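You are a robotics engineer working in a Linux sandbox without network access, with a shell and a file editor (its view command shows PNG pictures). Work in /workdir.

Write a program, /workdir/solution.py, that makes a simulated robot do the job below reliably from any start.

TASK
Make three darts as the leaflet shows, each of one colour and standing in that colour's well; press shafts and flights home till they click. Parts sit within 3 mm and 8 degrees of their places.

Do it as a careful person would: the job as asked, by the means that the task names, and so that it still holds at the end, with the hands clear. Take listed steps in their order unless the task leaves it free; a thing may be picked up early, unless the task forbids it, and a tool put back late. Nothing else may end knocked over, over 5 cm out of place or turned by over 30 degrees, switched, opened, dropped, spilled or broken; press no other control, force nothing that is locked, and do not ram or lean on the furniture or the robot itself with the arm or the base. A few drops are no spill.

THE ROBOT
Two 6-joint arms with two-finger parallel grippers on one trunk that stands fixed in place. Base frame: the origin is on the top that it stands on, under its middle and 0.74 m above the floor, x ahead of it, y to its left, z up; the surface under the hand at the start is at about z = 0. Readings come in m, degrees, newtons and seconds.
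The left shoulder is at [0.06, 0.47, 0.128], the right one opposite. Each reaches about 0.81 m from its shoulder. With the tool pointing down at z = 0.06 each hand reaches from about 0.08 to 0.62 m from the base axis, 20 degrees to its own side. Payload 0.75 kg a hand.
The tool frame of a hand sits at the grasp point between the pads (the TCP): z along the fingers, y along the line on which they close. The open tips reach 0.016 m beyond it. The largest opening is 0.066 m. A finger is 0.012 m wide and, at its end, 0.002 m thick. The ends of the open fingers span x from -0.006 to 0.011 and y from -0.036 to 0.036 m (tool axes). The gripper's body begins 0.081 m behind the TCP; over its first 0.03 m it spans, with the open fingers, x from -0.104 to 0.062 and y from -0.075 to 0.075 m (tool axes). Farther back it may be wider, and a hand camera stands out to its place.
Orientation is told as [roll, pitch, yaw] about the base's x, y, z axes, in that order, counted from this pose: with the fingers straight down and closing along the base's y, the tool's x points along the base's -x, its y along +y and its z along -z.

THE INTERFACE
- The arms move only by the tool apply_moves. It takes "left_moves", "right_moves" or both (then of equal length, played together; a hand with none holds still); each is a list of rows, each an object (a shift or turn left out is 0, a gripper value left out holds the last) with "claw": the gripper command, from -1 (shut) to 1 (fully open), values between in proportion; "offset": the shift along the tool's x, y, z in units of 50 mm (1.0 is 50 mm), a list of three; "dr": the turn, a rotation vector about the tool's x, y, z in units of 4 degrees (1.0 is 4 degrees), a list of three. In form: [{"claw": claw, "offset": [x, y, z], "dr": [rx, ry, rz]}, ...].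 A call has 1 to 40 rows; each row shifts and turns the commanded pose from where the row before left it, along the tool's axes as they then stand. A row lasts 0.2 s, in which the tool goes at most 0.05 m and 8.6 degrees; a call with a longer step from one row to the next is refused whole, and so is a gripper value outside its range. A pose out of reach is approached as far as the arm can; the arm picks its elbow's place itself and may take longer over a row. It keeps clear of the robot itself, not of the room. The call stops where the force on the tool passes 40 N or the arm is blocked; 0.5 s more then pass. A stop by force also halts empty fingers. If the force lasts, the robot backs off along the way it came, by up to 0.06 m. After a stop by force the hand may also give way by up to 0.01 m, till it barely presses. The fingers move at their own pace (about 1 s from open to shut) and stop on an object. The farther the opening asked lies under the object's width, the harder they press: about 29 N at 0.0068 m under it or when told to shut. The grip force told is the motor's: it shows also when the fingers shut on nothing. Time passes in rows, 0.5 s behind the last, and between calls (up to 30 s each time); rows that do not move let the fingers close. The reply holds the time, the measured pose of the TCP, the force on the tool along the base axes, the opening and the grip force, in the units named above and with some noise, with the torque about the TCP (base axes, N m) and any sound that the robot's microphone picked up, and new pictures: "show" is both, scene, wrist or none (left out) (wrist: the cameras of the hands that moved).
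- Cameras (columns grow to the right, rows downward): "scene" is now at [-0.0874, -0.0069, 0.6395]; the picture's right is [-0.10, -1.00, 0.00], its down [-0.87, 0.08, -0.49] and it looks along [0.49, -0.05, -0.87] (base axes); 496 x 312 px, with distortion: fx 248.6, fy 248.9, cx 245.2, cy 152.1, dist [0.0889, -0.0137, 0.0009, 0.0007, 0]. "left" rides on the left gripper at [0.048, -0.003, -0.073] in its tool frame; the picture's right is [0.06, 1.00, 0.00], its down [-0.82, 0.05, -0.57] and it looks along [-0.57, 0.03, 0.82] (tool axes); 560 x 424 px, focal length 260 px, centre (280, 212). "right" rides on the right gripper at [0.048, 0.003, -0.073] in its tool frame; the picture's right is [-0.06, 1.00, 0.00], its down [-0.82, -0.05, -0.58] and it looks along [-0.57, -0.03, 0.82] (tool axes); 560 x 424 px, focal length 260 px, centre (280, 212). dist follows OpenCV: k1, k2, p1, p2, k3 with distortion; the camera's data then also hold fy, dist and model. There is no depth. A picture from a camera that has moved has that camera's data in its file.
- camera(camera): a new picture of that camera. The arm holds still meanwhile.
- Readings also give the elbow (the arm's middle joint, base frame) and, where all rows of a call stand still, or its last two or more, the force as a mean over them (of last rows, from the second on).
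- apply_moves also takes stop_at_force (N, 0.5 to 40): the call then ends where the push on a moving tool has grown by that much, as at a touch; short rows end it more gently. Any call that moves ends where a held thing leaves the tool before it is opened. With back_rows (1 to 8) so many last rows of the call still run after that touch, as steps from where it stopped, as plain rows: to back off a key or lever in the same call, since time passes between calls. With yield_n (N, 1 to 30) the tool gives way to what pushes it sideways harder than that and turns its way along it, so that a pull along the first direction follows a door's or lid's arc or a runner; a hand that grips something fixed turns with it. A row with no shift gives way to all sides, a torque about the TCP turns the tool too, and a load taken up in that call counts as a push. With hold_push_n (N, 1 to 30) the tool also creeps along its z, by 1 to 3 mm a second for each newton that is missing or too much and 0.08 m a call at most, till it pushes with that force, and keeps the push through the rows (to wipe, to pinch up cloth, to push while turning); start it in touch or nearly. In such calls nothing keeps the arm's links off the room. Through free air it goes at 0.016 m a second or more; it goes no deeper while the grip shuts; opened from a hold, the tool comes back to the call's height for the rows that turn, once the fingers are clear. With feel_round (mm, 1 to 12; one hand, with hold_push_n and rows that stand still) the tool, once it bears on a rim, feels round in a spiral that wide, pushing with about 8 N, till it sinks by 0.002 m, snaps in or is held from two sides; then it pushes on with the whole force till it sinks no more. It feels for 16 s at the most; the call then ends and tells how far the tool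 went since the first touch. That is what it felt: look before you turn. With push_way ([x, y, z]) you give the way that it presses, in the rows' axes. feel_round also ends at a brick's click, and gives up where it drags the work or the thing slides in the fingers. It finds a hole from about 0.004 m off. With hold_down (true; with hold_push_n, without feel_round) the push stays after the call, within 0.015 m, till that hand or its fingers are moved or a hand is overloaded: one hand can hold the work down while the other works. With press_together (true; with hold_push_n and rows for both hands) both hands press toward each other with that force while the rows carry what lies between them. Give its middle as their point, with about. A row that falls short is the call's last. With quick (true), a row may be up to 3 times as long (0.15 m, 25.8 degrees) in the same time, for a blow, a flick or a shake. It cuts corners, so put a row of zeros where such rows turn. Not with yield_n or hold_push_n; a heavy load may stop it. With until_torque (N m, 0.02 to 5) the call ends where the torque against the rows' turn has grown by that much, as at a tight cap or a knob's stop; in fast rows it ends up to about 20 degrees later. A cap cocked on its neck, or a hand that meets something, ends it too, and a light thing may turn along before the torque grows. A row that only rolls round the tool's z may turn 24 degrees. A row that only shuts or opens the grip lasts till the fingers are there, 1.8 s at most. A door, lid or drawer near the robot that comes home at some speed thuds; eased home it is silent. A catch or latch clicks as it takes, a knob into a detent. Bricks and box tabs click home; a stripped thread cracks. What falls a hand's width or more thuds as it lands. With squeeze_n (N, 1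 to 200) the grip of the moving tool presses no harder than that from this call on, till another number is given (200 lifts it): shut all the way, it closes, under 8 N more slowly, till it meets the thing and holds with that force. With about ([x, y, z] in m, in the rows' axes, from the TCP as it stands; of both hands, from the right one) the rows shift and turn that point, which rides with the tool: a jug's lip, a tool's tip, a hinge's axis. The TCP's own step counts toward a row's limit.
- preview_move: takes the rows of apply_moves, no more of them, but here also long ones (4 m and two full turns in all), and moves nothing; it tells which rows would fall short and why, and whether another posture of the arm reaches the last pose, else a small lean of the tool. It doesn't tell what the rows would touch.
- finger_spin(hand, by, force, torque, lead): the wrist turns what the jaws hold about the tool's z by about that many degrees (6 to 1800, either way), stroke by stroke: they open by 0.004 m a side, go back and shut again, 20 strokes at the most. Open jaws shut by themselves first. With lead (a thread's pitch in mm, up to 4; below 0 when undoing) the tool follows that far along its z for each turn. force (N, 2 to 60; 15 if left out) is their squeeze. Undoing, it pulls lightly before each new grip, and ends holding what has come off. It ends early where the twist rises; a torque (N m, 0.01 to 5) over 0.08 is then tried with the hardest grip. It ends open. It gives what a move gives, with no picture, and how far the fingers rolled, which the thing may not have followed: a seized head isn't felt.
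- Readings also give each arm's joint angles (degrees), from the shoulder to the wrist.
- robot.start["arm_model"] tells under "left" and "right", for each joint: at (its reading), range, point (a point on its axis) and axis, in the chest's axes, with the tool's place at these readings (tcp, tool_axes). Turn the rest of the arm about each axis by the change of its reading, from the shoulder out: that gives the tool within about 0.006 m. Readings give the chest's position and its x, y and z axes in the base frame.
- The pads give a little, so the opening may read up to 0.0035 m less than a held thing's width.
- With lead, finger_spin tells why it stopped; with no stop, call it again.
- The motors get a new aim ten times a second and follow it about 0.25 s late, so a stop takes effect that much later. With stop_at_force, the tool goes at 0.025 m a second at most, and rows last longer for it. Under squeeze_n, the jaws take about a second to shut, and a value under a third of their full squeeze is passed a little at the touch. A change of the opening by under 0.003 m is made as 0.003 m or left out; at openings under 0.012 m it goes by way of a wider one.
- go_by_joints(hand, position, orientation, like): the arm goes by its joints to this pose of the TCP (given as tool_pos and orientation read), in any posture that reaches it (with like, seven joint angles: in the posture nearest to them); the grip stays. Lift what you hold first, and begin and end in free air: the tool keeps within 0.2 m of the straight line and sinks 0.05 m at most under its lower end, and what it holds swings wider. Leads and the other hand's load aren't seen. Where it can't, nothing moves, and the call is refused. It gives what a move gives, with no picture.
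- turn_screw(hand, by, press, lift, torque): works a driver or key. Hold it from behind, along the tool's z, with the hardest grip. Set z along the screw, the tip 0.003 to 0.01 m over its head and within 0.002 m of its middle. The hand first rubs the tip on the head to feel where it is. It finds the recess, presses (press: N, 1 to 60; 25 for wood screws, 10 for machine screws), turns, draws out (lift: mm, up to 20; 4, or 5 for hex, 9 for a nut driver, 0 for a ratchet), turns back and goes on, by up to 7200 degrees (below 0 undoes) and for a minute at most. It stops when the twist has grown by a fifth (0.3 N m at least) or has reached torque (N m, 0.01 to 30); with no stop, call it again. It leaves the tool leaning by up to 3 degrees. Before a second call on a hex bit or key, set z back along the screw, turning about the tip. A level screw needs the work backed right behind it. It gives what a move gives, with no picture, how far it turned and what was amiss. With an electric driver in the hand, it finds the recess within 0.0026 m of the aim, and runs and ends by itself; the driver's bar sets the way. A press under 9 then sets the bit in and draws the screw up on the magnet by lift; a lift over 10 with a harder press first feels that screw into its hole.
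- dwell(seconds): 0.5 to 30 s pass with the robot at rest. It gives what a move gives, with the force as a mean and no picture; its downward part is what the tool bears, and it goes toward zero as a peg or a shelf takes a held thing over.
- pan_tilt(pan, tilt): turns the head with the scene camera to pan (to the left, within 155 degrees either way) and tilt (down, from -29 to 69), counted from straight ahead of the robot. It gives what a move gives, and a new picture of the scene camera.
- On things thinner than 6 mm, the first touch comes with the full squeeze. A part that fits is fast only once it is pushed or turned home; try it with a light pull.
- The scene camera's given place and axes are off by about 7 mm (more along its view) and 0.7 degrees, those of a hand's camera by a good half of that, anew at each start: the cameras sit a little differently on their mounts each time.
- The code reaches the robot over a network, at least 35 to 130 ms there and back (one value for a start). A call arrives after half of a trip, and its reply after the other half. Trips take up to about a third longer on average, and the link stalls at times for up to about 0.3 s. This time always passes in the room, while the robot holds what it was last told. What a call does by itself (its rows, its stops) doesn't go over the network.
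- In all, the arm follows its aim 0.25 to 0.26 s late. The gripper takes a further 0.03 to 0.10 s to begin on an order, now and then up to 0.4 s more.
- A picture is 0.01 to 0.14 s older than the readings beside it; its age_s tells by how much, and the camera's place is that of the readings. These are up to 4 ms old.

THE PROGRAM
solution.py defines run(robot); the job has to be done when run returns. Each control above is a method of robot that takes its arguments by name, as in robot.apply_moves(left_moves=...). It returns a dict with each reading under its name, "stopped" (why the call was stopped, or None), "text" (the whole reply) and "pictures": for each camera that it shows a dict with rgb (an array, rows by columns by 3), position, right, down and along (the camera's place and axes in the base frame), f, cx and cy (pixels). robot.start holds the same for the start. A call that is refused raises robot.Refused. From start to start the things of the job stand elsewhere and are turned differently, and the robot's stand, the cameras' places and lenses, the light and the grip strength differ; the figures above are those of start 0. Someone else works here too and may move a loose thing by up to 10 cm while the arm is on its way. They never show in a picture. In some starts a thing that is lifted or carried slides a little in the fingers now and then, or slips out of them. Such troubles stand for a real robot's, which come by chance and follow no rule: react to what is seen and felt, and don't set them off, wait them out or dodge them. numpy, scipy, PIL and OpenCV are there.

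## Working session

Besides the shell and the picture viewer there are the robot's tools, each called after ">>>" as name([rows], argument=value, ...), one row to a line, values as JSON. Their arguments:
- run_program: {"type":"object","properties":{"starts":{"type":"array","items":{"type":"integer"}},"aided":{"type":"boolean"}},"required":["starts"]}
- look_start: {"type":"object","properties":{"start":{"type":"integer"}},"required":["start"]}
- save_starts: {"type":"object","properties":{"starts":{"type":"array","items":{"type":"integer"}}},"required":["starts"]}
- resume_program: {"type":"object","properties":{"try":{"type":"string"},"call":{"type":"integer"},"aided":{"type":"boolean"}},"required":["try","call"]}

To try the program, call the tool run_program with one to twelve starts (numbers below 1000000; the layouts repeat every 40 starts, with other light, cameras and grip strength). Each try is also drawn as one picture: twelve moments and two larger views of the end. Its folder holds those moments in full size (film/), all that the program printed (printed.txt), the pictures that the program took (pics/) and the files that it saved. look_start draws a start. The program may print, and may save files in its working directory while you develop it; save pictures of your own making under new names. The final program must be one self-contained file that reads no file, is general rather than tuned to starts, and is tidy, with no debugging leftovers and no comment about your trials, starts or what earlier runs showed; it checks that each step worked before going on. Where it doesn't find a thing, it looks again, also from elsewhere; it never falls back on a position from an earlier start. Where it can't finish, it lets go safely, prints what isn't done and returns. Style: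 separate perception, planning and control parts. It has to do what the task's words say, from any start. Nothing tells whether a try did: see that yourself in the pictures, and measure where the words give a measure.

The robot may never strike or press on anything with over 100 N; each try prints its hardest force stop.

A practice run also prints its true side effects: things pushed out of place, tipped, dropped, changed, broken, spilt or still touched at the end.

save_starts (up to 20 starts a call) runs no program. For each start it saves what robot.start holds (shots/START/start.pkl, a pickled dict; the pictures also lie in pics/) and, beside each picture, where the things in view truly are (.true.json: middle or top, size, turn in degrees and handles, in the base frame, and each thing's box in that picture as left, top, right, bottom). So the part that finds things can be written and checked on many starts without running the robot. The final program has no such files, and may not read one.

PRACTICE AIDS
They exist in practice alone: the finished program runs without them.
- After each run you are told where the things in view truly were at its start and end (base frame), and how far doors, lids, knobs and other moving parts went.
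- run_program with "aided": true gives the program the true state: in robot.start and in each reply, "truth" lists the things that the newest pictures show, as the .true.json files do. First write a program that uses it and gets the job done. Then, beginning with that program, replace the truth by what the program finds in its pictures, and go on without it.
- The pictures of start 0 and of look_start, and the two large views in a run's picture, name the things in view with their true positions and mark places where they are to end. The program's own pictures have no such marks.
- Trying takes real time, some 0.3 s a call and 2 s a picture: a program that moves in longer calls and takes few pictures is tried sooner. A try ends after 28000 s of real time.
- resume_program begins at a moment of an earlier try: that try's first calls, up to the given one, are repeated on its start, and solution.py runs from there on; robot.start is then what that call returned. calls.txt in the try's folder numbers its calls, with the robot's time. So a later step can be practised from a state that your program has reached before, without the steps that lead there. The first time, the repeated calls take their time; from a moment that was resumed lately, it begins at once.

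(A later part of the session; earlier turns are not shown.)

```bash
cd /workdir && wc -l src/*.py && cat src/80_job.py
```

```text
    41 src/00_head.py
   157 src/10_geometry.py
   139 src/20_arm.py
   163 src/30_things.py
   192 src/40_pictures.py
   168 src/45_calibration.py
   432 src/50_parts.py
   112 src/60_routes.py
   363 src/65_grips.py
   190 src/70_rig.py
   541 src/80_job.py
  2498 total
# =============================================================================
# The job
# =============================================================================

ATTEMPTS = 12           # at each step of each dart
ENTERED = 3.5 * MM      # a part that is this far past a mouth is in it
THREADED = 20 * MM      # a collar that is this far down its shaft can only go on down
SINKING_DRIFT = 0.3 * MM        # how far a hand strays from its shoulder as it starts to go down


class Job:
    def __init__(self, robot):
        self.rig = Rig(robot)
        self.arms = self.rig.arms
        self.scene = None
        self.spoilt = set()     # darts that have left their wells

    # ---- getting about ----

    def load(self, hand):
        return next((part for part in self.scene.parts if part.hand == hand), None)

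    def carried(self, part):
        return self.rig.tool(part.hand) @ part.held

    def free_hands(self, point):
        """The empty hands, the nearer to a point first."""
        return sorted((hand for hand in HANDS if not self.load(hand)),
                      key=lambda hand: np.linalg.norm(self.arms[hand].shoulder - point))

    def obstacles(self, hand):
        """Everything that a hand has to keep clear of, the other arm and its load included."""
        solids = self.scene.things() + self.scene.tops() + self.rig.solids(partner(hand))
        if load := self.load(partner(hand)):
            solids.append(load.kind.solid.at(self.carried(load)))
        return solids

    def make_room(self, hand, postures):
        """Sends the other hand home if it is in the way of these postures."""
        solids = [solid for joints in postures for solid in self.arms[hand].solids(joints, FULL_OPENING)]
        if least_gap(solids, self.rig.solids(partner(hand)), 30 * MM) < 30 * MM:
            self.go_home(partner(hand))

    def go_home(self, hand):
        if self.scene:
            self.travel(hand, home_joints(self.arms[hand]), alone=True)
        else:
            self.rig.follow(hand, [home_joints(self.arms[hand])])

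    def travel(self, hand, joints, opening=None, alone=False):
        """Takes a hand to a posture. Unless it is to manage alone, the other hand makes way if need be."""
        rig, load = self.rig, self.load(hand)
        widest = max(rig.opening(hand), opening or 0)
        alone = alone or bool(self.load(partner(hand)))
        for margin in ROUTE_MARGINS[:2 if alone else 1]:
            route = plan_route(self.arms[hand], rig.joints[hand], joints, widest, self.obstacles(hand), margin,
                               load and load.kind.solid.at(load.held))
            if route and rig.reaches(hand, route):
                dbg('  travel', hand, len(route), joints / DEG, margin / MM)
                return rig.follow(hand, route, opening)
        if alone:
            self.bar(hand, joints)
        self.go_home(partner(hand))
        self.travel(hand, joints, opening, alone=True)

    def bar(self, hand, joints):
        """Gives up on a posture, and has later plans avoid it."""
        self.arms[hand].barred.append(joints)
        raise NoWay(f'the {hand} hand finds no clear way')

    def retreat(self, hand):
        """Draws an empty hand back along its fingers."""
        rig = self.rig
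        rig.glide(hand, plan_retreat(self.arms[hand], rig.tool(hand), rig.opening(hand), self.obstacles(hand)))

    # ---- looking ----

    def overview(self, aside):
        """Views from raised postures all over the table, with the waists turned a little aside."""
        rig, views = self.rig, []
        for hand, arm in self.arms.items():
            for joints in survey_joints(arm) + np.r_[aside, np.zeros(5)]:
                with contextlib.suppress(NoWay):
                    if self.scene is None and rig.reaches(hand, [joints]):
                        rig.follow(hand, [joints])
                    elif self.scene and least_gap(arm.solids(joints, FULL_OPENING), self.obstacles(hand), 1) > 0.025:
                        self.travel(hand, joints, FULL_OPENING)
                    else:
                        continue
                    views += rig.look(hand)
        return views

    def survey(self):
        """Photographs the table with both hands, calibrates the arms and finds everything anew."""
        views = []
        for aside in (0, 6 * DEG, -6 * DEG):
            for hand in HANDS:
                self.go_home(hand)
            fresh = self.overview(aside)
            self.rig.balance(fresh)
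            views += fresh
            arms = copy.deepcopy(self.arms)
            if scene := calibrate(arms, views):
                break
        else:
            raise Setback('the stand and the boards are not found')
        self.arms.update(arms)
        if self.scene:
            scene.take_over(self.scene)
        self.scene = scene
        self.check_darts(views)
        find_parts(scene, views)
        dbg('  survey', scene.stand[:3, 3] / MM, [str(part) for part in scene.missing()])

    def check_darts(self, views):
        """Strikes off the darts that are no longer seen in their wells. A lone nose is merely loose again."""
        for dart in COLOURS:
            parts = [part for part in self.scene.parts if part.dart == dart]
            if parts and is_gone(parts[:2][-1], views, self.scene):
                dbg('  review: gone', dart)
                if len(parts) == 1:
                    parts[0].lose(parts[0].point(0.5))
                else:
                    self.spoilt.add(dart)

    def aim_camera(self, hand, marks, wish, subject=None, reserved=(), shunned=()):
        """Takes an empty hand to where it sees the marks; tells whether there was such a place."""
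        scene, shunned = self.scene, list(shunned)
        hiders = scene.things(subject) + scene.tops(sunk=MM) + self.rig.solids(partner(hand))
        for _ in range(4):
            joints = plan_view(self.arms[hand], self.rig.joints[hand], marks, wish,
                               self.obstacles(hand) + list(reserved), hiders, shunned)
            if joints is None:
                break
            with contextlib.suppress(NoWay):
                self.travel(hand, joints, FULL_OPENING, alone=True)
                return True
            shunned.append(joints)
        return False

    def look_at(self, point, radius, wish, subject=None):
        """Views of a place from the nearest empty hand that can see it; none if neither can."""
        for hand in self.free_hands(point):
            if self.aim_camera(hand, point + circle(radius, 0, 8), wish, subject):
                return self.rig.look(hand)
        return []

    def search(self, part, spots):
        """Looks at spots on the table, each from several sides, until a missing part is found."""
        for spot in spots:
            spot, views = np.r_[spot[:2], self.scene.floor(spot) + 25 * MM], []
            for dip in (65, 40, 40):
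                if part.pose is None:
                    views += self.look_at(spot, 30 * MM, fresh_side(spot, views, dip * DEG, 0.24))
                    find_parts(self.scene, views)
                    dbg('  search', part, spot / MM, len(views), part.pose is not None and part.point(0.5) / MM, part.dart)

    def inspect(self, part):
        """Takes close looks along a part, to be sure of how it rests and which end is which."""
        scene, looks = self.scene, []
        for _ in range(3):
            point = part.point(0.5)
            looks += self.look_at(point, 10 * MM, end_on(part.pose[:3, 2], point, looks), part)
            views = looks if confirm(part, looks, scene) is False else list(dict.fromkeys(part.views + looks))
            part.lose(point)
            find_parts(scene, views)
            dbg('  inspect', part, part.pose is not None and (part.pose[:3, 2], hole_evidence(part, part.pose, looks, scene)), watch=(part, None, looks[-1:]) if part.pose is not None else None)
            if part.pose is None:
                raise Setback(f'the {part} is not where it was')
            if part.kind is not NOSE or hole_evidence(part, part.pose, looks, scene) > PLAIN_EVIDENCE:
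                break
        part.inspected = True

    # ---- taking and leaving ----

    def reach_for(self, part, pick):
        """Brings the open fingers round a part, looking at it from just behind the grip and again in it.

        Returns the tool's pose that the grip calls for as the part was last seen.
        """
        rig, hand, tool = self.rig, pick.station.arm.hand, pick.station.tool
        grip, behind, halfway, *_, lifted = pick.station.postures
        self.make_room(hand, pick.station.postures)
        self.travel(hand, behind, pick.station.openings[0])
        if not rig.reaches(hand, [halfway, grip, lifted]):
            self.bar(hand, grip)
        for looks, (leeway, twist) in enumerate(((12 * MM, 25 * DEG), (6 * MM, 10 * DEG), (3 * MM, 10 * DEG))):
            views = rig.look(hand)
            seen = confirm(part, views, self.scene)
            earlier, tool = tool, levelled(part.kind, part.pose) @ invert(pick.held)
            moved = np.linalg.norm(carry(tool, Z * TIP) - carry(earlier, Z * TIP))
            turned = np.linalg.norm(twist_of(invert(earlier) @ tool)[3:])
            miss = carry(invert(rig.tool(hand)) @ tool, Z * TIP) - Z * TIP
            dbg('  reach', seen, 'moved %.1f turned %.1f' % (moved / MM, turned / DEG), miss / MM, watch=(part, None, views) if looks else None)
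            if seen is False or not (seen or looks) or moved > leeway or turned > twist:
                part.lose(part.point(0.5))
                raise Setback(f'the {part} is not where it was')
            if looks == 2 or np.linalg.norm(miss) < 2 * MM:
                return tool
            if not looks:
                rig.glide(hand, tool @ shift(-Z * 12 * MM))
            if not rig.settle(hand, tool, Z * TIP, -tool[:3, 2] * 8 * MM, 1.2 * MM):
                self.bar(hand, grip)

    def pick(self, part, pick):
        """Takes a part and lifts it."""
        rig, kind, hand = self.rig, part.kind, pick.station.arm.hand
        tool = self.reach_for(part, pick)
        held = squared(kind, invert(rig.tool(hand)) @ tool @ as_held(kind, pick))
        part.lose(part.point(0.5))
        opening = rig.grip(hand, 0)
        dbg('  grip', opening / MM, rig.reply[hand + '_grip_force'], 'purchase', purchase(kind, held) / MM)
        if not fills(kind, held, opening):
            rig.grip(hand, pick.station.openings[0])
            raise Setback(f'the fingers missed the {part}')
        part.hand, part.held = hand, held
        rig.glide(hand, shift(Z * LIFT) @ rig.tool(hand))

    def hover(self, part, goal):
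        """Takes a carried part above its goal and returns the Station there."""
        _, station = plan_place(self.scene, self.arms[part.hand], part, part.held, goal)
        if station is None:
            raise BadGrip(f'the {part} cannot be put in place as it is held')
        self.make_room(part.hand, station.postures)
        self.travel(part.hand, station.postures[-1])
        return station

    def release(self, part):
        """Takes the push off and opens the fingers. The part then counts as missing until it is seen."""
        rig, hand, point = self.rig, part.hand, self.carried(part)[:3, 3]
        rig.relax(hand)
        rig.grip(hand, width_of(part.kind, part.held) + FINGER_ROOM)
        part.lose(point)

    def set_down(self, part, goal):
        """Leaves a carried part on a spare spot."""
        rig, hand = self.rig, part.hand
        station = self.hover(part, goal)
        rig.glide(hand, shift(Z * 8 * MM) @ station.tool)
        rig.settle(hand, station.tool, part.held[:3, 3], Z * 6 * MM, 2 * MM)
        self.release(part)
        self.retreat(hand)

    # ---- fitting ----

    def aligned(self, part, goal, height):
        """The tool pose that holds a carried part upright, some way above its mouth."""
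        spin = turn(Z * yaw_of(self.carried(part)[:, 0]))
        return shift(goal.target.point(1) + Z * height) @ spin @ invert(part.held)

    def offset(self, part, goal):
        """From the mouth to a carried part's lower end."""
        return self.carried(part)[:3, 3] - goal.target.point(1)

    def depth(self, part, goal):
        dbg('   in', self.offset(part, goal) / MM, self.rig.reply[part.hand + '_contact_force'], self.rig.reply[part.hand + '_grip_force'], self.rig.reply.get('heard'))
        return -self.offset(part, goal)[2]

    def watch(self, part, goal, station, across, shunned):
        """Aims the empty hand's camera at a carried part and its mouth, at right angles to a direction."""
        target = goal.target
        reserved = [solid for joints in station.postures for solid in self.arms[part.hand].solids(joints, 0.03)]
        marks = np.vstack([carry(self.carried(part), cylinder(part.kind.radius, 0, 8 * MM, 6)),
                           carry(target.pose, circle(target.kind.radius, target.kind.length, 12))])
        self.aim_camera(partner(part.hand), marks, side_on(across), target, reserved, shunned)

    def line_up(self, part, goal, shunned):
        """Brings a carried part just above its mouth by what both cameras see, and returns the Station.

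        The watching hand keeps away from the `shunned` postures, and adds its own to them.
        """
        rig, hand, watcher, target = self.rig, part.hand, partner(part.hand), goal.target
        for _ in range(3):
            station, believed = self.hover(part, goal), part.held
            self.watch(part, goal, station, np.cross(rig.tool(hand)[:3, 1], Z), shunned)
            views = rig.look(hand, watcher)
            if not measure_held(part, views, self.scene):
                raise BadGrip(f'the {part} is not seen in the fingers')
            dbg('   purchase', purchase(part.kind, part.held) / MM)
            if goal.pressed and purchase(part.kind, part.held) < FIRM_PURCHASE:
                raise BadGrip(f'the {part} has slid to the edge of the pads')
            if angle_between(part.held[:3, 2], believed[:3, 2]) < 4 * DEG:
                break
        alignment, height, moves = Alignment(part, target, self.scene), HOVER, 0
        lead = unit((self.arms[hand].shoulder - target.point(1)) * (X + Y)) * SINKING_DRIFT
        for _ in range(7):
            variances, directions = np.linalg.eigh(alignment.add(views))
            offset, lean = self.offset(part, goal), angle_between(self.carried(part)[:3, 2], Z)
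            dbg('  line up', offset / MM, 'lean %.1f' % (lean / DEG), 'sd', np.sqrt(variances) / MM, watch=(part, target, views))
            if height < HOVER and variances[1] > (0.5 * MM) ** 2 and moves < 2:
                moves += 1
                shunned.append(rig.joints[watcher])
                self.watch(part, goal, station, directions[:, 1], shunned)
            elif height < HOVER and np.linalg.norm((offset - lead)[:2]) < 0.8 * MM and lean < 2.5 * DEG:
                break
            else:
                height = 4 * MM if lean < 5 * DEG else HOVER
                rig.settle(hand, shift(lead) @ self.aligned(part, goal, height), part.held[:3, 3], Z * 8 * MM,
                           np.array([0.55, 0.55, 2]) * MM)
            views = rig.look(hand, watcher)
        shunned.append(rig.joints[watcher])
        return station

    def lower(self, part, goal, drop, free):
        """Lowers a lined-up part by `drop` past the mouth, or until it meets resistance; returns its depth.

        `free` is the lift force felt in free air. Once a collar is threaded it is
        held so lightly that it turns with the shaft instead of wedging on it.
        """
        rig, hand, start = self.rig, part.hand, self.rig.tool(part.hand)
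        first = depth = self.depth(part, goal)
        aim, eased = max(depth, MM), False
        while aim < drop + 6 * MM and not (eased and depth > drop - 2 * MM):
            aim += np.clip(min(depth, (drop - depth) / 1.5), 3 * MM, 20 * MM)
            with contextlib.suppress(NoWay):
                rig.glide(hand, shift(-Z * (aim - first)) @ start, step=max(2.5 * MM, depth / 5), freedom=0)
            depth = self.depth(part, goal)
            expected = goal.pressed or depth > drop - 4 * MM
            if part.kind is COLLAR and depth > ENTERED and not eased:
                eased = rig.grip(hand, 0, squeeze=3)
            elif rig.lift_force(hand) > free + (3.5 if expected else 6) or aim > depth + 7 * MM:
                break
        return depth

    def ease_in(self, part, goal, free):
        """Draws a part that has caught on the rim back over the mouth under a light push; tells whether it sinks."""
        rig, hand, line = self.rig, part.hand, self.aligned(part, goal, 0)
        caught = depth = self.depth(part, goal)
        for _ in range(6):
            excess = rig.lift_force(hand) - free - 5
            rig.push(hand, shift(-Z * depth) @ line, 0.5 * excess * Z)
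            depth = self.depth(part, goal)
            if depth > max(caught + 1.5 * MM, ENTERED):
                dbg('  EASED', part)
                return True
        return False

    def press(self, part, goal, free, clicks):
        """Pushes a part down ever harder, until the robot's count of clicks is reached or it will not go in."""
        rig, hand, line = self.rig, part.hand, self.aligned(part, goal, 0)
        depth = self.depth(part, goal)
        for _ in range(16):
            force = rig.lift_force(hand) - free
            astray = np.linalg.norm(self.offset(part, goal)[:2]) > 7 * MM or depth > goal.depth + 8 * MM
            if rig.clicks >= clicks or astray or force > (28 if depth > 5 * MM else 8):
                break
            rig.push(hand, shift(-Z * depth) @ line, -3 * Z)
            depth = self.depth(part, goal)

    def has_entered(self, part, goal):
        """Takes the push off a part and looks whether its lower end is inside the mouth."""
        self.rig.relax(part.hand)
        views = self.rig.look(part.hand, partner(part.hand))
        if measure_held(part, views, self.scene):
            with contextlib.suppress(Setback):
                Alignment(part, goal.target, self.scene).add(views)
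        dbg('  entered?', self.offset(part, goal) / MM, watch=(part, goal.target, views))
        return self.depth(part, goal) > ENTERED / 2 and np.linalg.norm(self.offset(part, goal)[:2]) < 3 * MM

    def drive(self, part, goal, station):
        """Takes a lined-up part down to its seat, pressing it if it has to click; tells whether it has entered."""
        rig, host = self.rig, goal.target
        free, clicks = rig.lift_force(part.hand), rig.clicks + 1 + host.unclicked
        drop = goal.depth - np.clip((station.tool @ part.held - goal.poses[0])[2, 3], 0, max(goal.slides))
        depth = self.lower(part, goal, drop, free)
        if depth < ENTERED + MM and self.ease_in(part, goal, free):
            depth = self.lower(part, goal, drop, free)
        if not goal.pressed:
            return depth > (ENTERED if part.kind is COLLAR else max(0.65 * drop, ENTERED + MM))
        for _ in range(3):
            self.press(part, goal, free, clicks)
            if rig.clicks >= clicks:
                break
            if rig.clicks < clicks - host.unclicked and not self.has_entered(part, goal):
                return False
        part.unclicked = rig.clicks < clicks
        host.unclicked &= part.unclicked
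        return True

    def insert(self, part, dart):
        """Puts a carried part in its place on a dart, and makes sure that it is there."""
        rig, scene, hand, shunned = self.rig, self.scene, part.hand, []
        for _ in range(4):
            goal = goal_for(scene, dart)
            station = self.line_up(part, goal, shunned)
            _save(self, part, goal, station)
            if self.drive(part, goal, station):
                break
            dbg('  JAM', part)
            self.withdraw(hand)
            if not part.hand:
                raise Setback(f'the {part} was pushed out of the fingers')
        else:
            raise BadGrip(f'the {part} does not go in')
        seated = scene.seat(dart) @ turn(Z * yaw_of(self.carried(part)[:, 0]))
        sure = not part.unclicked if goal.pressed else self.depth(part, goal) > THREADED
        self.release(part)
        if sure:
            part.pose, part.dart = seated, dart
        self.retreat(hand)
        if not sure:
            views = rig.look(hand, partner(hand))
            find_parts(scene, views)
            self.search(part, [seated[:3, 3]])
            dbg('  placed', part, part.dart, 'NOCLICK' * goal.pressed, watch=(part, goal.target, views))
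            if part.kind is NOSE and part.pose is not None and not (
                    part.dart and hole_evidence(part, part.pose, views, scene) > PLAIN_EVIDENCE):
                self.inspect(part)
        if scene.wanted(dart) is part.kind:
            raise Setback(f'the {part} did not end in its place')

    # ---- the steps ----

    def fetch(self, kind, dart):
        """Picks up a dart's next part, by way of a spare spot if it lies awkwardly, and returns it."""
        scene, goal = self.scene, goal_for(self.scene, dart)
        choice = [part for part in scene.parts
                  if part.kind is kind and not part.dart and part.colour in (dart, 'brass')]
        for detours_left in (2, 1, 0):
            for part in choice:
                if part.pose is not None and not part.stands() and kind is not FLIGHT and not part.inspected:
                    self.inspect(part)
            plans = [(*plan_transfer(scene, part, plan_picks(scene, self.arms, part, part.pose), goal), part)
                     for part in choice if part.pose is not None]
            if not plans:
                raise Setback(f'the {choice[0]} is not found')
            cost, pick, part = min(plans, key=lambda plan: plan[0])
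            detour = (detours_left and cost > FAIR_COST
                      and plan_detour(scene, self.arms, part, goal, min(cost - 1.5, WORST_COST)))
            if detour:
                dbg(part, 'DETOUR', cost, detour[0].cost, is_endwise(detour[0].held))
                self.pick(part, detour[0])
                self.set_down(part, detour[1])
                self.search(part, [part.last])
            elif pick:
                dbg(part, 'by', pick.station.arm.hand, 'cost %.1f' % cost, 'tilt', angle_between(Z, -as_held(kind, pick)[:3, 2]) / DEG)
                self.pick(part, pick)
                return part
            else:
                break
        raise Setback(f'no hand can take the {choice[0]} to its place')

    def withdraw(self, hand):
        """Draws a hand away from what it may touch: back if it is empty, up with its load."""
        rig, load = self.rig, self.load(hand)
        rig.relax(hand)
        if load and not fills(load.kind, load.held, rig.opening(hand)):
            load.lose(self.carried(load)[:3, 3])
            print(f'The {load} has slipped out of the fingers.')
            load = None
        with contextlib.suppress(NoWay):
            if load:
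                solid = load.kind.solid.at(self.carried(load))
                lowest = solid.points[:, 2].min()
                tops = [other.point(1)[2] for other in self.scene.others()
                        if other.solid().gap(solid, 5 * MM) < 5 * MM]
                rig.glide(hand, shift(Z * (max(tops + [lowest]) + 15 * MM - lowest)) @ rig.tool(hand))
            elif least_gap(rig.solids(hand), self.obstacles(hand), 15 * MM) < 15 * MM:
                self.retreat(hand)

    def unload(self, hand):
        """Leaves what a hand carries on a clear spot."""
        if part := self.load(hand):
            goal = plan_set_down(self.scene, self.arms[hand], part, self.rig.tool(hand))
            if goal is None:
                raise Setback(f'there is no place to leave the {part}')
            self.set_down(part, goal)

    def recover(self, setback, failures):
        """Gets clear after a setback and looks at how things now are, the more thoroughly the more often it came."""
        afresh = failures % 2 == 0
        for hand in HANDS:
            self.withdraw(hand)
            if afresh or isinstance(setback, BadGrip):
                self.unload(hand)
        for part in self.scene.missing():
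            if part.last is not None:
                self.search(part, [part.last])
        if len(self.free_hands(0 * Z)) == 2 and (afresh or self.scene.missing()):
            self.survey()
        for part in self.scene.missing() if failures == 3 else ():
            self.search(part, search_spots(self.scene.stand[:3, 3] if part.last is None else part.last))

    def assemble(self):
        """Takes the leaflet's steps in order, each for all three darts."""
        failures, trouble = Counter(), None
        while steps := [(kind, dart) for kind in STEPS for dart in COLOURS[::-1] if dart not in self.spoilt
                        and self.scene.wanted(dart) is kind and failures[kind, dart] < ATTEMPTS]:
            kind, dart = steps[0]
            try:
                if trouble:
                    self.recover(*trouble)
                    trouble = None
                    continue
                _save(self)
                for hand in HANDS:
                    if (load := self.load(hand)) and (load.kind is not kind or load.colour not in (dart, 'brass')):
                        self.unload(hand)
                self.insert(self.load('left') or self.load('right') or self.fetch(kind, dart), dart)
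            except Setback as setback:
                print(f'Setback with the {dart} dart: {setback}.')
                dbg('SETBACK', dart, kind.name, setback)
                failures[kind, dart] += 1
                trouble = None if trouble else (setback, failures[kind, dart])

    def finish(self):
        """Empties the hands, takes a last look at the darts and gets clear of them."""
        def last_look(hand):
            middle, across = carry(self.scene.stand, Z * 0.1), self.scene.stand[:3, 1]
            if self.aim_camera(hand, middle + circle(60 * MM, 0, 8), side_on(across, 0.24)):
                views.extend(self.rig.look(hand))

        views = []
        for action, hand in itertools.product((self.unload, last_look, self.go_home), HANDS):
            try:
                action(hand)
            except Setback as setback:
                print(f'Setback at the end: {setback}.')
        if views:
            self.check_darts(views)

    def shortcomings(self):
        """What is not done, in words."""
        for dart in COLOURS:
            if dart in self.spoilt:
                yield f'the {dart} dart is no longer seen in its well'
            elif kind := self.scene.wanted(dart):
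                yield f'the {dart} dart still needs its {kind.name}'
        yield from (f'the {part} was not heard to click' for part in self.scene.parts if part.unclicked)


def run(robot):
    job = Job(robot)
    try:
        job.survey()
    except Setback as setback:
        print(f'Not done: no dart is made, since {setback}.')
        return
    job.assemble()
    job.finish()
    print('\n'.join(f'Not done: {lack}.' for lack in job.shortcomings()) or 'All three darts are made.')
```

```bash
cd /workdir && cat src/50_parts.py
```

```text
# =============================================================================
# Perception: the parts
# =============================================================================

FAVOUR = 1.2        # another pose has to explain the pictures this much better than the expected one
PLAIN_EVIDENCE = 0.5        # of a hole: what one good near view gives at least


@dataclass(eq=False)
class Fit:
    """A pose of a part that is being fitted to pictures.

    The pose may differ from `start` by a twist about `pivot` of the size `spread`.
    For a part in a hand, both are given in that hand's tool frame.
    """
    part: Part
    start: np.ndarray
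    pivot: np.ndarray
    spread: np.ndarray
    hand: str = None
    state: np.ndarray = field(default_factory=lambda: np.zeros(6))
    outline: Counter = field(default_factory=Counter)       # per view: how much of it should show
    matched: Counter = field(default_factory=Counter)       # per view: how much of it does show

    def carrier(self, view):
        return view.tools[self.hand] if self.hand else np.eye(4)

    def pose(self):
        return self.pivot @ nudge(self.state) @ invert(self.pivot) @ self.start

    def solid(self, view):
        return self.part.kind.solid.at(self.carrier(view) @ self.pose())

    def adopt(self):
        """Gives the part the fitted pose."""
        if self.hand:
            self.part.held = self.pose()
        else:
            self.part.pose, self.part.views = self.pose(), [view for view, _ in self.matched.most_common(5)]

    def support(self, views=None):
        """The share of the visible outline that the pictures bear out."""
        views = views or list(self.outline)
        return sum(self.matched[view] for view in views) / (sum(self.outline[view] for view in views) + 2)


def levelled(kind, pose):
    """The pose of a short part turned about its middle until it is plumb or level, if it nearly is."""
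    axis, middle = pose[:3, 2], shift(carry(pose, Z * kind.length / 2))
    true = unit(axis * (Z if abs(axis[2]) > 0.8 else X + Y))
    if not kind.holes or angle_between(axis, true) > 10 * DEG:
        return pose
    return middle @ turn(np.cross(axis, true)) @ invert(middle) @ pose


def resting_fit(part, pose, slack=4 * MM):
    """A fit for a part that stands or lies on something."""
    pose = levelled(part.kind, pose)
    axis = pose[:3, 2]
    if abs(axis[2]) > 0.8:
        lean = (0.7 if part.kind is WELL or part.kind.holes and not part.dart else 3) * DEG
        spin = 15 * DEG if part.kind is FLIGHT else 1e-6
        return Fit(part, pose, shift(pose[:3, 3]), np.array([slack, slack, MM, lean, lean, spin]))
    pivot = shift(carry(pose, Z * part.kind.length / 2)) @ turn(Z * yaw_of(axis))
    rise, roll, pitch = (3, 12, 6) if part.kind is FLIGHT else (0.7, 1e-6, 2)
    return Fit(part, pose, pivot, np.array([slack, slack, rise * MM, roll * DEG, pitch * DEG, 15 * DEG]))


def part_edges(view, part, pose, reach, hiders, alike):
    """Edges of a part's outline, and of the rim and the mouth of each bored end that faces the camera."""
    kind = part.kind
    found = [find_edges(view, kind.painted.at(pose), part.colour, reach, hiders=hiders, alike=alike)]
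    for end in kind.holes:
        facing = unit(view.eye - carry(pose, kind.rims[end].centre)) @ pose[:3, 2] * (2 * end - 1)
        if facing > 0.25:
            face = carry(pose, circle(0.75 * kind.radius, end * kind.length))
            face = face[~np.any([solid.blocks(view.eye, face) for solid in view.hands], axis=0)]
            if len(face):
                shade = np.median(view.sample(view.project(face)[0][None])[0], axis=0)
                found.append(find_edges(view, kind.rims[end].at(pose), shade, min(reach, 3),
                                        hiders=hiders, alike=alike))
                if facing > 0.4:
                    found.append(find_edges(view, kind.mouths[end].at(pose), shade, min(reach, 3),
                                            hollow=True, hiders=hiders))
    return [edges for edges in found if edges]


def refine(fits, views, scene, reaches=(5, 3, 2, 2)):
    """Fits poses jointly to the edges in the views, and returns their states' covariance.

    Each view may be a little shifted, most of all one from the hand that watches another's
    load. It may show things a little too wide, and each part may be a little thicker than its model.
    """
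    fitted = [fit.part for fit in fits]
    still = [(part.colour, part.solid()) for part in scene.others() if part not in fitted]
    rings = [(colour, scene.well(colour).solid()) for colour in COLOURS]
    tops = scene.tops(sunk=MM)
    middle = fits[0].solid(views[-1]).centre
    wobbles = [0.25 + (MM if fits[0].hand == partner(view.hand) else 0.45 * MM)
               * view.focal / np.linalg.norm(middle - view.eye) for view in views]
    spread = np.concatenate([fit.spread for fit in fits] + [(size, size, 0.3) for size in wobbles]
                            + [[0.15 * MM] * len(fits)])
    state = np.zeros(len(spread))
    poses = 6 * len(fits)
    state[:poses] = np.concatenate([fit.state for fit in fits])
    covariance = np.diag(spread ** 2)
    for reach in reaches:
        sightings = []
        for (j, view), (i, fit) in itertools.product(enumerate(views), enumerate(fits)):
            around = still + [(other.part.colour, other.solid(view)) for other in fits if other is not fit]
            hiders = scene.fixtures + [solid for _, solid in around]
            if fit.part.kind is not WELL:
                hiders, around = hiders + tops, around + rings
            for edges in part_edges(view, fit.part, fit.carrier(view) @ fit.pose(), reach + wobbles[j], hiders,
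                                    [solid for colour, solid in around if colour == fit.part.colour]):
                rows = np.zeros((len(edges.weights), len(spread)))
                pivot = fit.carrier(view) @ fit.pivot @ shift(fit.state[:3])
                rows[:, 6 * i:6 * i + 6] = edges.rows @ twist_map(pivot)
                rows[:, poses + 3 * j:poses + 3 * j + 3] = np.c_[edges.normals, np.ones(len(rows))]
                rows[:, i - len(fits)] = edges.swelling
                sightings.append((fit, view, edges, rows, edges.offsets - rows[:, poses:] @ state[poses:]))
        for fit in fits:
            fit.outline, fit.matched = Counter(), Counter()
        if not sightings:
            break
        step, covariance = robust_step(
            np.vstack([rows for *_, rows, _ in sightings]),
            np.concatenate([offsets for *_, offsets in sightings]),
            np.concatenate([edges.weights * edges.found for _, _, edges, _, _ in sightings]),
            state, spread, reach / 4)
        state += step
        for i, fit in enumerate(fits):
            fit.state = state[6 * i:6 * i + 6].copy()
        for fit, view, edges, rows, offsets in sightings:
            fit.outline[view] += edges.weights.sum()
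            fit.matched[view] += edges.weights @ (edges.found & (np.abs(offsets - rows @ step) < 1.2))
    return covariance[:poses, :poses]


def silhouette(view, solid, corner, shape):
    """The pixels that a solid covers in a window of the picture."""
    mask = np.zeros(shape, np.uint8)
    for corners in solid.pieces():
        pixels = np.clip(view.project(corners)[0] - corner, -2000, 2000)
        cv2.fillConvexPoly(mask, cv2.convexHull((pixels * 8).round().astype(np.int32)), 1, shift=3)
    return mask.astype(bool)


def resting_turns(kind):
    """The ways in which a kind of part may be turned when it rests on a level top."""
    yaws = np.arange(0, 180 if kind is COLLAR else 360, 5 if kind is SHAFT else 15) * DEG
    if kind is FLIGHT:
        lying = [turn(Y * 85 * DEG) @ turn(Z * roll * DEG) for roll in (0, 30, 60, 90)]
    else:
        lying = [turn(Y * 90 * DEG)]
    standing = {NOSE: [np.eye(4), turn(Y * np.pi)], COLLAR: [np.eye(4)]}.get(kind, [])
    return [turn(Z * yaw) @ turned for yaw in yaws for turned in lying] + standing


def poses_for_blob(view, blob, kind, scene):
    """Resting poses of a kind of part that would look like a blob: standing, and the likeliest lying."""
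    corner = blob.min(0) - 25
    patch = np.zeros(np.ptp(blob, axis=0)[::-1] + 51, bool)
    patch[tuple((blob - corner).T[::-1])] = True
    rated = []
    for turned in resting_turns(kind):
        solid = kind.painted.at(turned)
        middle = carry(turned, Z * (0.44 * kind.length if kind is FLIGHT else kind.painted.centre[2]))
        for floor in (0.0, BOARD_TOP, STAND_TOP):
            place = view.at_height(blob.mean(0), floor + middle[2] - solid.points[:, 2].min())
            if any(scene.floor(place + aside * 6 * MM) == floor for aside in (X, Y, -X, -Y)):
                covered = silhouette(view, solid.at(shift(place - middle)), corner, patch.shape)
                rated.append(((covered & patch).sum() / (covered | patch).sum(), floor,
                              shift(place - middle) @ turned))
    chosen = {floor: [] for _, floor, _ in rated}
    for overlap, floor, pose in sorted(rated, key=lambda entry: (abs(entry[2][2, 2]) < 0.9, -entry[0])):
        if overlap > 0.3 and all(np.abs(pose - other)[:3, :3].max() > 0.6 for other in chosen[floor]):
            chosen[floor].append(pose)
    return [pose for poses in chosen.values() for pose in poses[:6 if kind is NOSE else 4]]


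def is_explained(view, blob, colour, scene):
    """Whether a blob shows something known, or something beyond the working area."""
    points = np.array([view.at_height(pixel, -MM) for pixel in blob[::len(blob) // 12]])
    known = [scene.leaflet] + [part.solid() for part in scene.others() if part.colour == colour]
    if colour in COLOURS:
        known.append(RING.at(scene.stand @ shift(WELL_PLACES[colour])))
    covered = np.any([solid.blocks(view.eye, points, 2 * MM) for solid in known + TRUNK + view.hands], axis=0)
    outside = (np.abs(points[:, :2] - (0.3, 0)) > (0.42, 0.64)).any(1)
    size = np.ptp(blob, axis=0).max() / view.focal * np.linalg.norm(points.mean(0) - view.eye)
    return (covered | outside).mean() > 0.6 or not 6 * MM < size < 0.2


def hole_evidence(part, pose, views, scene):
    """How well the pictures agree that the part's ends are dark just where it has holes.

    Only near views count: from afar a shaded face looks like a hole.
    """
    kind, evidence = part.kind, 0.0
    hiders = scene.things(part) + scene.tops(sunk=MM)
    for view, end in itertools.product(views, (0, 1) if kind.holes else ()):
        face = pose @ shift(Z * end * kind.length)
        sight = view.eye - face[:3, 3]
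        size = view.focal * kind.radius * (2 * end - 1) * (face[:3, 2] @ sight) / (sight @ sight)
        if size < 4:
            continue
        points = carry(face, np.vstack([circle(1.2 * MM, 0, 12), circle(0.68 * kind.radius, 0, 12)]))
        pixels = view.project(points)[0]
        hidden = np.any([solid.blocks(view.eye, points, MM) for solid in hiders + view.hands], axis=0)
        shown = (view.frames(pixels) & ~hidden).reshape(2, 12)
        if (shown.sum(1) > 3).all():
            middle, rim = np.log(view.sample(pixels.reshape(2, 12, 2)).mean(2) + 6)
            darkness = np.quantile(rim[shown[1]], 0.3) - middle[shown[0]].mean()
            evidence += min(size - 3, 8) * np.clip(darkness - 0.15, -0.15, 0.15) * (1 if end in kind.holes else -1)
    return evidence


def plug_evidence(pose, views):
    """How well the pictures agree that a shaft's lower end is the dark one."""
    points = carry(pose, np.outer(np.array([3, 6, 9, 123, 126, 129]) * MM, Z))
    evidence = 0.0
    for view in views:
        pixels = view.project(points)[0]
        if view.frames(pixels).all() and not any(solid.blocks(view.eye, points).any() for solid in view.hands):
            plug, beyond = np.log(view.sample(pixels.reshape(2, 3, 2)).mean((1, 2)) + 6)
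            evidence += np.clip(beyond - plug, -0.5, 0.5)
    return evidence


def rating(fit, scene):
    part, pose, views = fit.part, fit.pose(), list(fit.outline)
    ends = 4 * plug_evidence(pose, views) if part.kind is SHAFT else hole_evidence(part, pose, views, scene)
    return sum(fit.matched.values()) * fit.support() + 8 * ends


def is_convincing(fit):
    """Whether two views, or one near one, show most of a fitted outline."""
    good = [fit.matched[view] for view in fit.outline if fit.support([view]) > 0.5]
    return fit.support() > 0.5 and (len(good) > 1 or sum(good) > 14)


def seat_fits(part, seat):
    """Fits for a part that is in its seat or, if it is a nose, cocked there."""
    leans = [0 * Z, *circle(18 * DEG, 0, 6)] if part.kind is NOSE else [0 * Z]
    spins = (0, 30, 60, 90) if part.kind is FLIGHT else (0,)
    lean = (3 if part.kind is NOSE else 1) * DEG
    spread = np.array([2 * MM, 2 * MM, 3 * MM, lean, lean, 15 * DEG if part.kind is FLIGHT else 1e-6])
    return [Fit(part, seat @ turn(lean) @ turn(Z * spin * DEG), shift(seat[:3, 3]), spread)
            for lean in leans for spin in spins]


def is_seated(pose, seat):
    return (np.linalg.norm((pose - seat)[:3, 3] * (1, 1, 0.7)) < 4 * MM
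            and angle_between(pose[:3, 2], Z) < 9 * DEG)


def find_parts(scene, views):
    """Looks in the views for the missing parts: in the rack, in a seat where they were last, or anywhere."""
    def accept(fits, source=None, expected=None):
        for fit in fits:
            if source:
                refine([fit], [source], scene, (4, 3))
            if not source or fit.support() > 0.35:
                refine([fit], views, scene)
        best = max(fits, key=lambda fit: rating(fit, scene) * (FAVOUR if fit is expected else 1), default=None)
        found = best is not None and is_convincing(best)
        if found:
            best.adopt()
            if best.part.kind is NOSE and hole_evidence(best.part, best.pose(), views, scene) < -PLAIN_EVIDENCE:
                best.part.pose = end_over_end(NOSE, best.pose())
        return found

    for part, dart in itertools.product(scene.missing(), COLOURS):
        if part.pose is None and part.colour in (dart, 'brass') and scene.wanted(dart) is part.kind:
            seat = scene.seat(dart)
            if part.last is not None and np.linalg.norm((part.last - seat[:3, 3])[:2]) < 30 * MM:
                fits = seat_fits(part, seat)
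                if accept(fits, expected=fits[0]) and is_seated(part.pose, seat):
                    part.dart, part.pose = dart, seat @ turn(Z * yaw_of((invert(seat) @ part.pose)[:, 0]))
    for part in scene.missing():
        if part.kind is SHAFT:
            accept([resting_fit(part, scene.boards[0] @ shift(hole), 1.5 * MM) for hole in RACK_HOLES])
    for colour in (*COLOURS, 'brass'):
        blobs = [(view, blob) for view in views for blob in view.blobs(colour)
                 if view.frames(blob, 1).all()]
        for view, blob in sorted(blobs, key=lambda entry: -len(entry[1])):
            missing = {part.kind: part for part in scene.missing() if part.colour == colour}
            if missing and not is_explained(view, blob, colour, scene):
                accept([resting_fit(part, pose) for part in missing.values()
                        for pose in poses_for_blob(view, blob, part.kind, scene)], view)


def confirm(part, views, scene):
    """Refines a resting part's pose by new views: True if they show it there, False if not, else None."""
    fit = resting_fit(part, part.pose)
    refine([fit], views, scene)
    if sum(fit.outline.values()) < 8:
        return None
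    if fit.support() < 0.4:
        return False
    refine([fit], part.views + views, scene, (3, 2))
    if fit.support(views) < 0.4:
        return False
    fit.adopt()
    return True


def is_gone(part, views, scene):
    """Whether some of the views should show a resting part, and none of them does."""
    fit = resting_fit(part, part.pose)
    refine([fit], views, scene)
    supports = [fit.support([view]) for view in views if fit.outline[view] > 8]
    return bool(supports) and max(supports) < 0.45


def grip_pivot(part):
    """The point where the pads hold a carried part, in the tool's frame."""
    return shift(carry(part.held, Z * (part.kind.lowest_grip + 6 * MM)) * (1, 0, 1))


def slipped(part, slide, swing, spin):
    """A carried part's pose in the tool's frame after sliding, swinging and rolling between the pads."""
    pivot = grip_pivot(part)
    return shift(slide) @ pivot @ turn(Y * swing) @ invert(pivot) @ part.held @ turn(Z * spin)


def held_fit(part, held):
    """A fit for a carried part that sits about so in the tool's frame."""
    pivot = shift(carry(held @ invert(part.held), grip_pivot(part)[:3, 3]))
    spread = np.array([2 * MM, 0.3 * MM, 2 * MM, 0.7 * DEG, 4 * DEG, 0.7 * DEG])
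    if part.kind is FLIGHT:
        pivot[:3, :3] = held[:3, :3] @ turn(Z * (yaw_of(held[1, :2]) - 90 * DEG))[:3, :3]
        spread[5] = 10 * DEG
    return Fit(part, held, pivot, spread, part.hand)


class Patch:
    """Where a view surely shows a carried part's colour near the fingers, and where it surely does not."""

    def __init__(self, view, part, scene):
        self.view, self.part, self.tool = view, part, view.tools[part.hand]
        solid = part.kind.solid.at(self.tool @ part.held)
        pixels, depth = view.project(solid.points)
        margin = 15 * MM * view.focal / depth.mean()
        self.corner, end = np.clip([pixels.min(0) - margin, pixels.max(0) + margin], 0, view.size).astype(int)
        window = tuple(map(slice, self.corner[::-1], end[::-1]))
        rgb, coloured = view.image[window], view.mask(part.colour)[window]
        self.shape = coloured.shape
        alike = [other for other in scene.others() + [scene.well(dart) for dart in COLOURS]
                 if other.colour == part.colour]
        nearer = [other for other in scene.others() if view.project(other.point(1))[1] < depth.max()]
        self.sure = coloured & ~self.cover([other.solid() for other in alike], 3)
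        self.never = (~coloured & (rgb.max(2) > 60) & (rgb.max(2) < 245)
                      & ~self.cover(view.hands + [other.solid() for other in nearer], 2))

    def cover(self, solids, widening):
        mask = np.zeros(self.shape, np.uint8)
        for solid in solids:
            if mask.size and (self.view.project(solid.points)[1] > 2 * MM).all():
                mask |= silhouette(self.view, solid, self.corner, self.shape)
        return cv2.dilate(mask, None, iterations=widening) > 0 if mask.size else mask > 0

    def misfit(self, held):
        """The pixels that speak against a pose in the tool's frame, as a share of those that it covers."""
        if not self.sure.size:
            return 0.0
        covered = silhouette(self.view, self.part.kind.painted.at(self.tool @ held), self.corner, self.shape)
        return np.where(covered, self.never, self.sure).sum() / (covered.sum() + 50)


def measure_held(part, views, scene):
    """Updates how a part sits in the fingers, and tells whether the views show it there.

    If it does not sit about as believed, all the ways in which it may have slipped are tried.
    """
    def fitted(held):
        fit = held_fit(part, held)
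        refine([fit], views, scene, (7, 4, 3, 2))
        return fit

    def doubt(held):
        change = twist_of(invert(grip_pivot(part)) @ held @ invert(part.held) @ grip_pivot(part))
        return (sum(patch.misfit(held) for patch in patches)
                + np.linalg.norm(change[:3]) / (200 * MM) + abs(change[4]) / (200 * DEG))

    def merit(fit):
        return fit.support() - doubt(fit.pose()) + 0.08 * (fit is fits[0])

    patches = [Patch(view, part, scene) for view in views]
    fits = [fitted(part.held)]
    dbg('    held first', fits[0].support(), doubt(fits[0].pose()))
    if merit(fits[0]) < 0.68:
        slides = box(range(-9, 10, 3), (0,), range(-9, 10, 3))
        for swing in np.arange(-36, 37, 9) * DEG:
            fits.append(fitted(min((slipped(part, slide, swing, spin * DEG) for slide in slides
                                    for spin in ((0, 30, 60, 90) if part.kind is FLIGHT else (0,))), key=doubt)))
    best = max(fits, key=merit)
    dbg('    held best', best.support(), doubt(best.pose()), len(fits))
    if best.support() > 0.45:
        best.adopt()
    return best.support() > 0.45


class Alignment:
    """A carried part and what it is to enter, fitted together to all the views taken of them."""

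    def __init__(self, part, target, scene):
        self.part, self.target, self.scene = part, target, scene
        self.fits = [held_fit(part, part.held), resting_fit(target, target.pose, 1.2 * MM)]
        self.fits[0].spread[4] = 2 * DEG
        self.views = []

    def add(self, views):
        """Updates both poses, and returns the covariance of the level offset between end and mouth."""
        for view in views:
            if view.hand != self.part.hand:
                register(view, self.part.kind.painted.at(view.tools[self.part.hand] @ self.part.held), self.part.colour)
        self.views += views
        covariance = refine(self.fits, self.views, self.scene)
        for fit in self.fits:
            dbg('    support', fit.part, fit.support(views), [round(v) for v in fit.outline.values()], fit.state[:3] / MM, fit.state[3:] / DEG)
            if fit.support(views) < 0.3:
                raise Setback(f'the {fit.part} is not seen where it should be')
            fit.adopt()
        tool = views[-1].tools[self.part.hand]
        rows = [np.c_[np.eye(3), np.cross(np.eye(3), point).T] @ twist_map(pivot) for point, pivot in (
            (carry(tool, self.part.held[:3, 3]), tool @ self.fits[0].pivot),
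            (self.target.point(1), self.fits[1].pivot))]
        offset = np.c_[rows[0], -rows[1]][:2]
        return offset @ covariance @ offset.T
```

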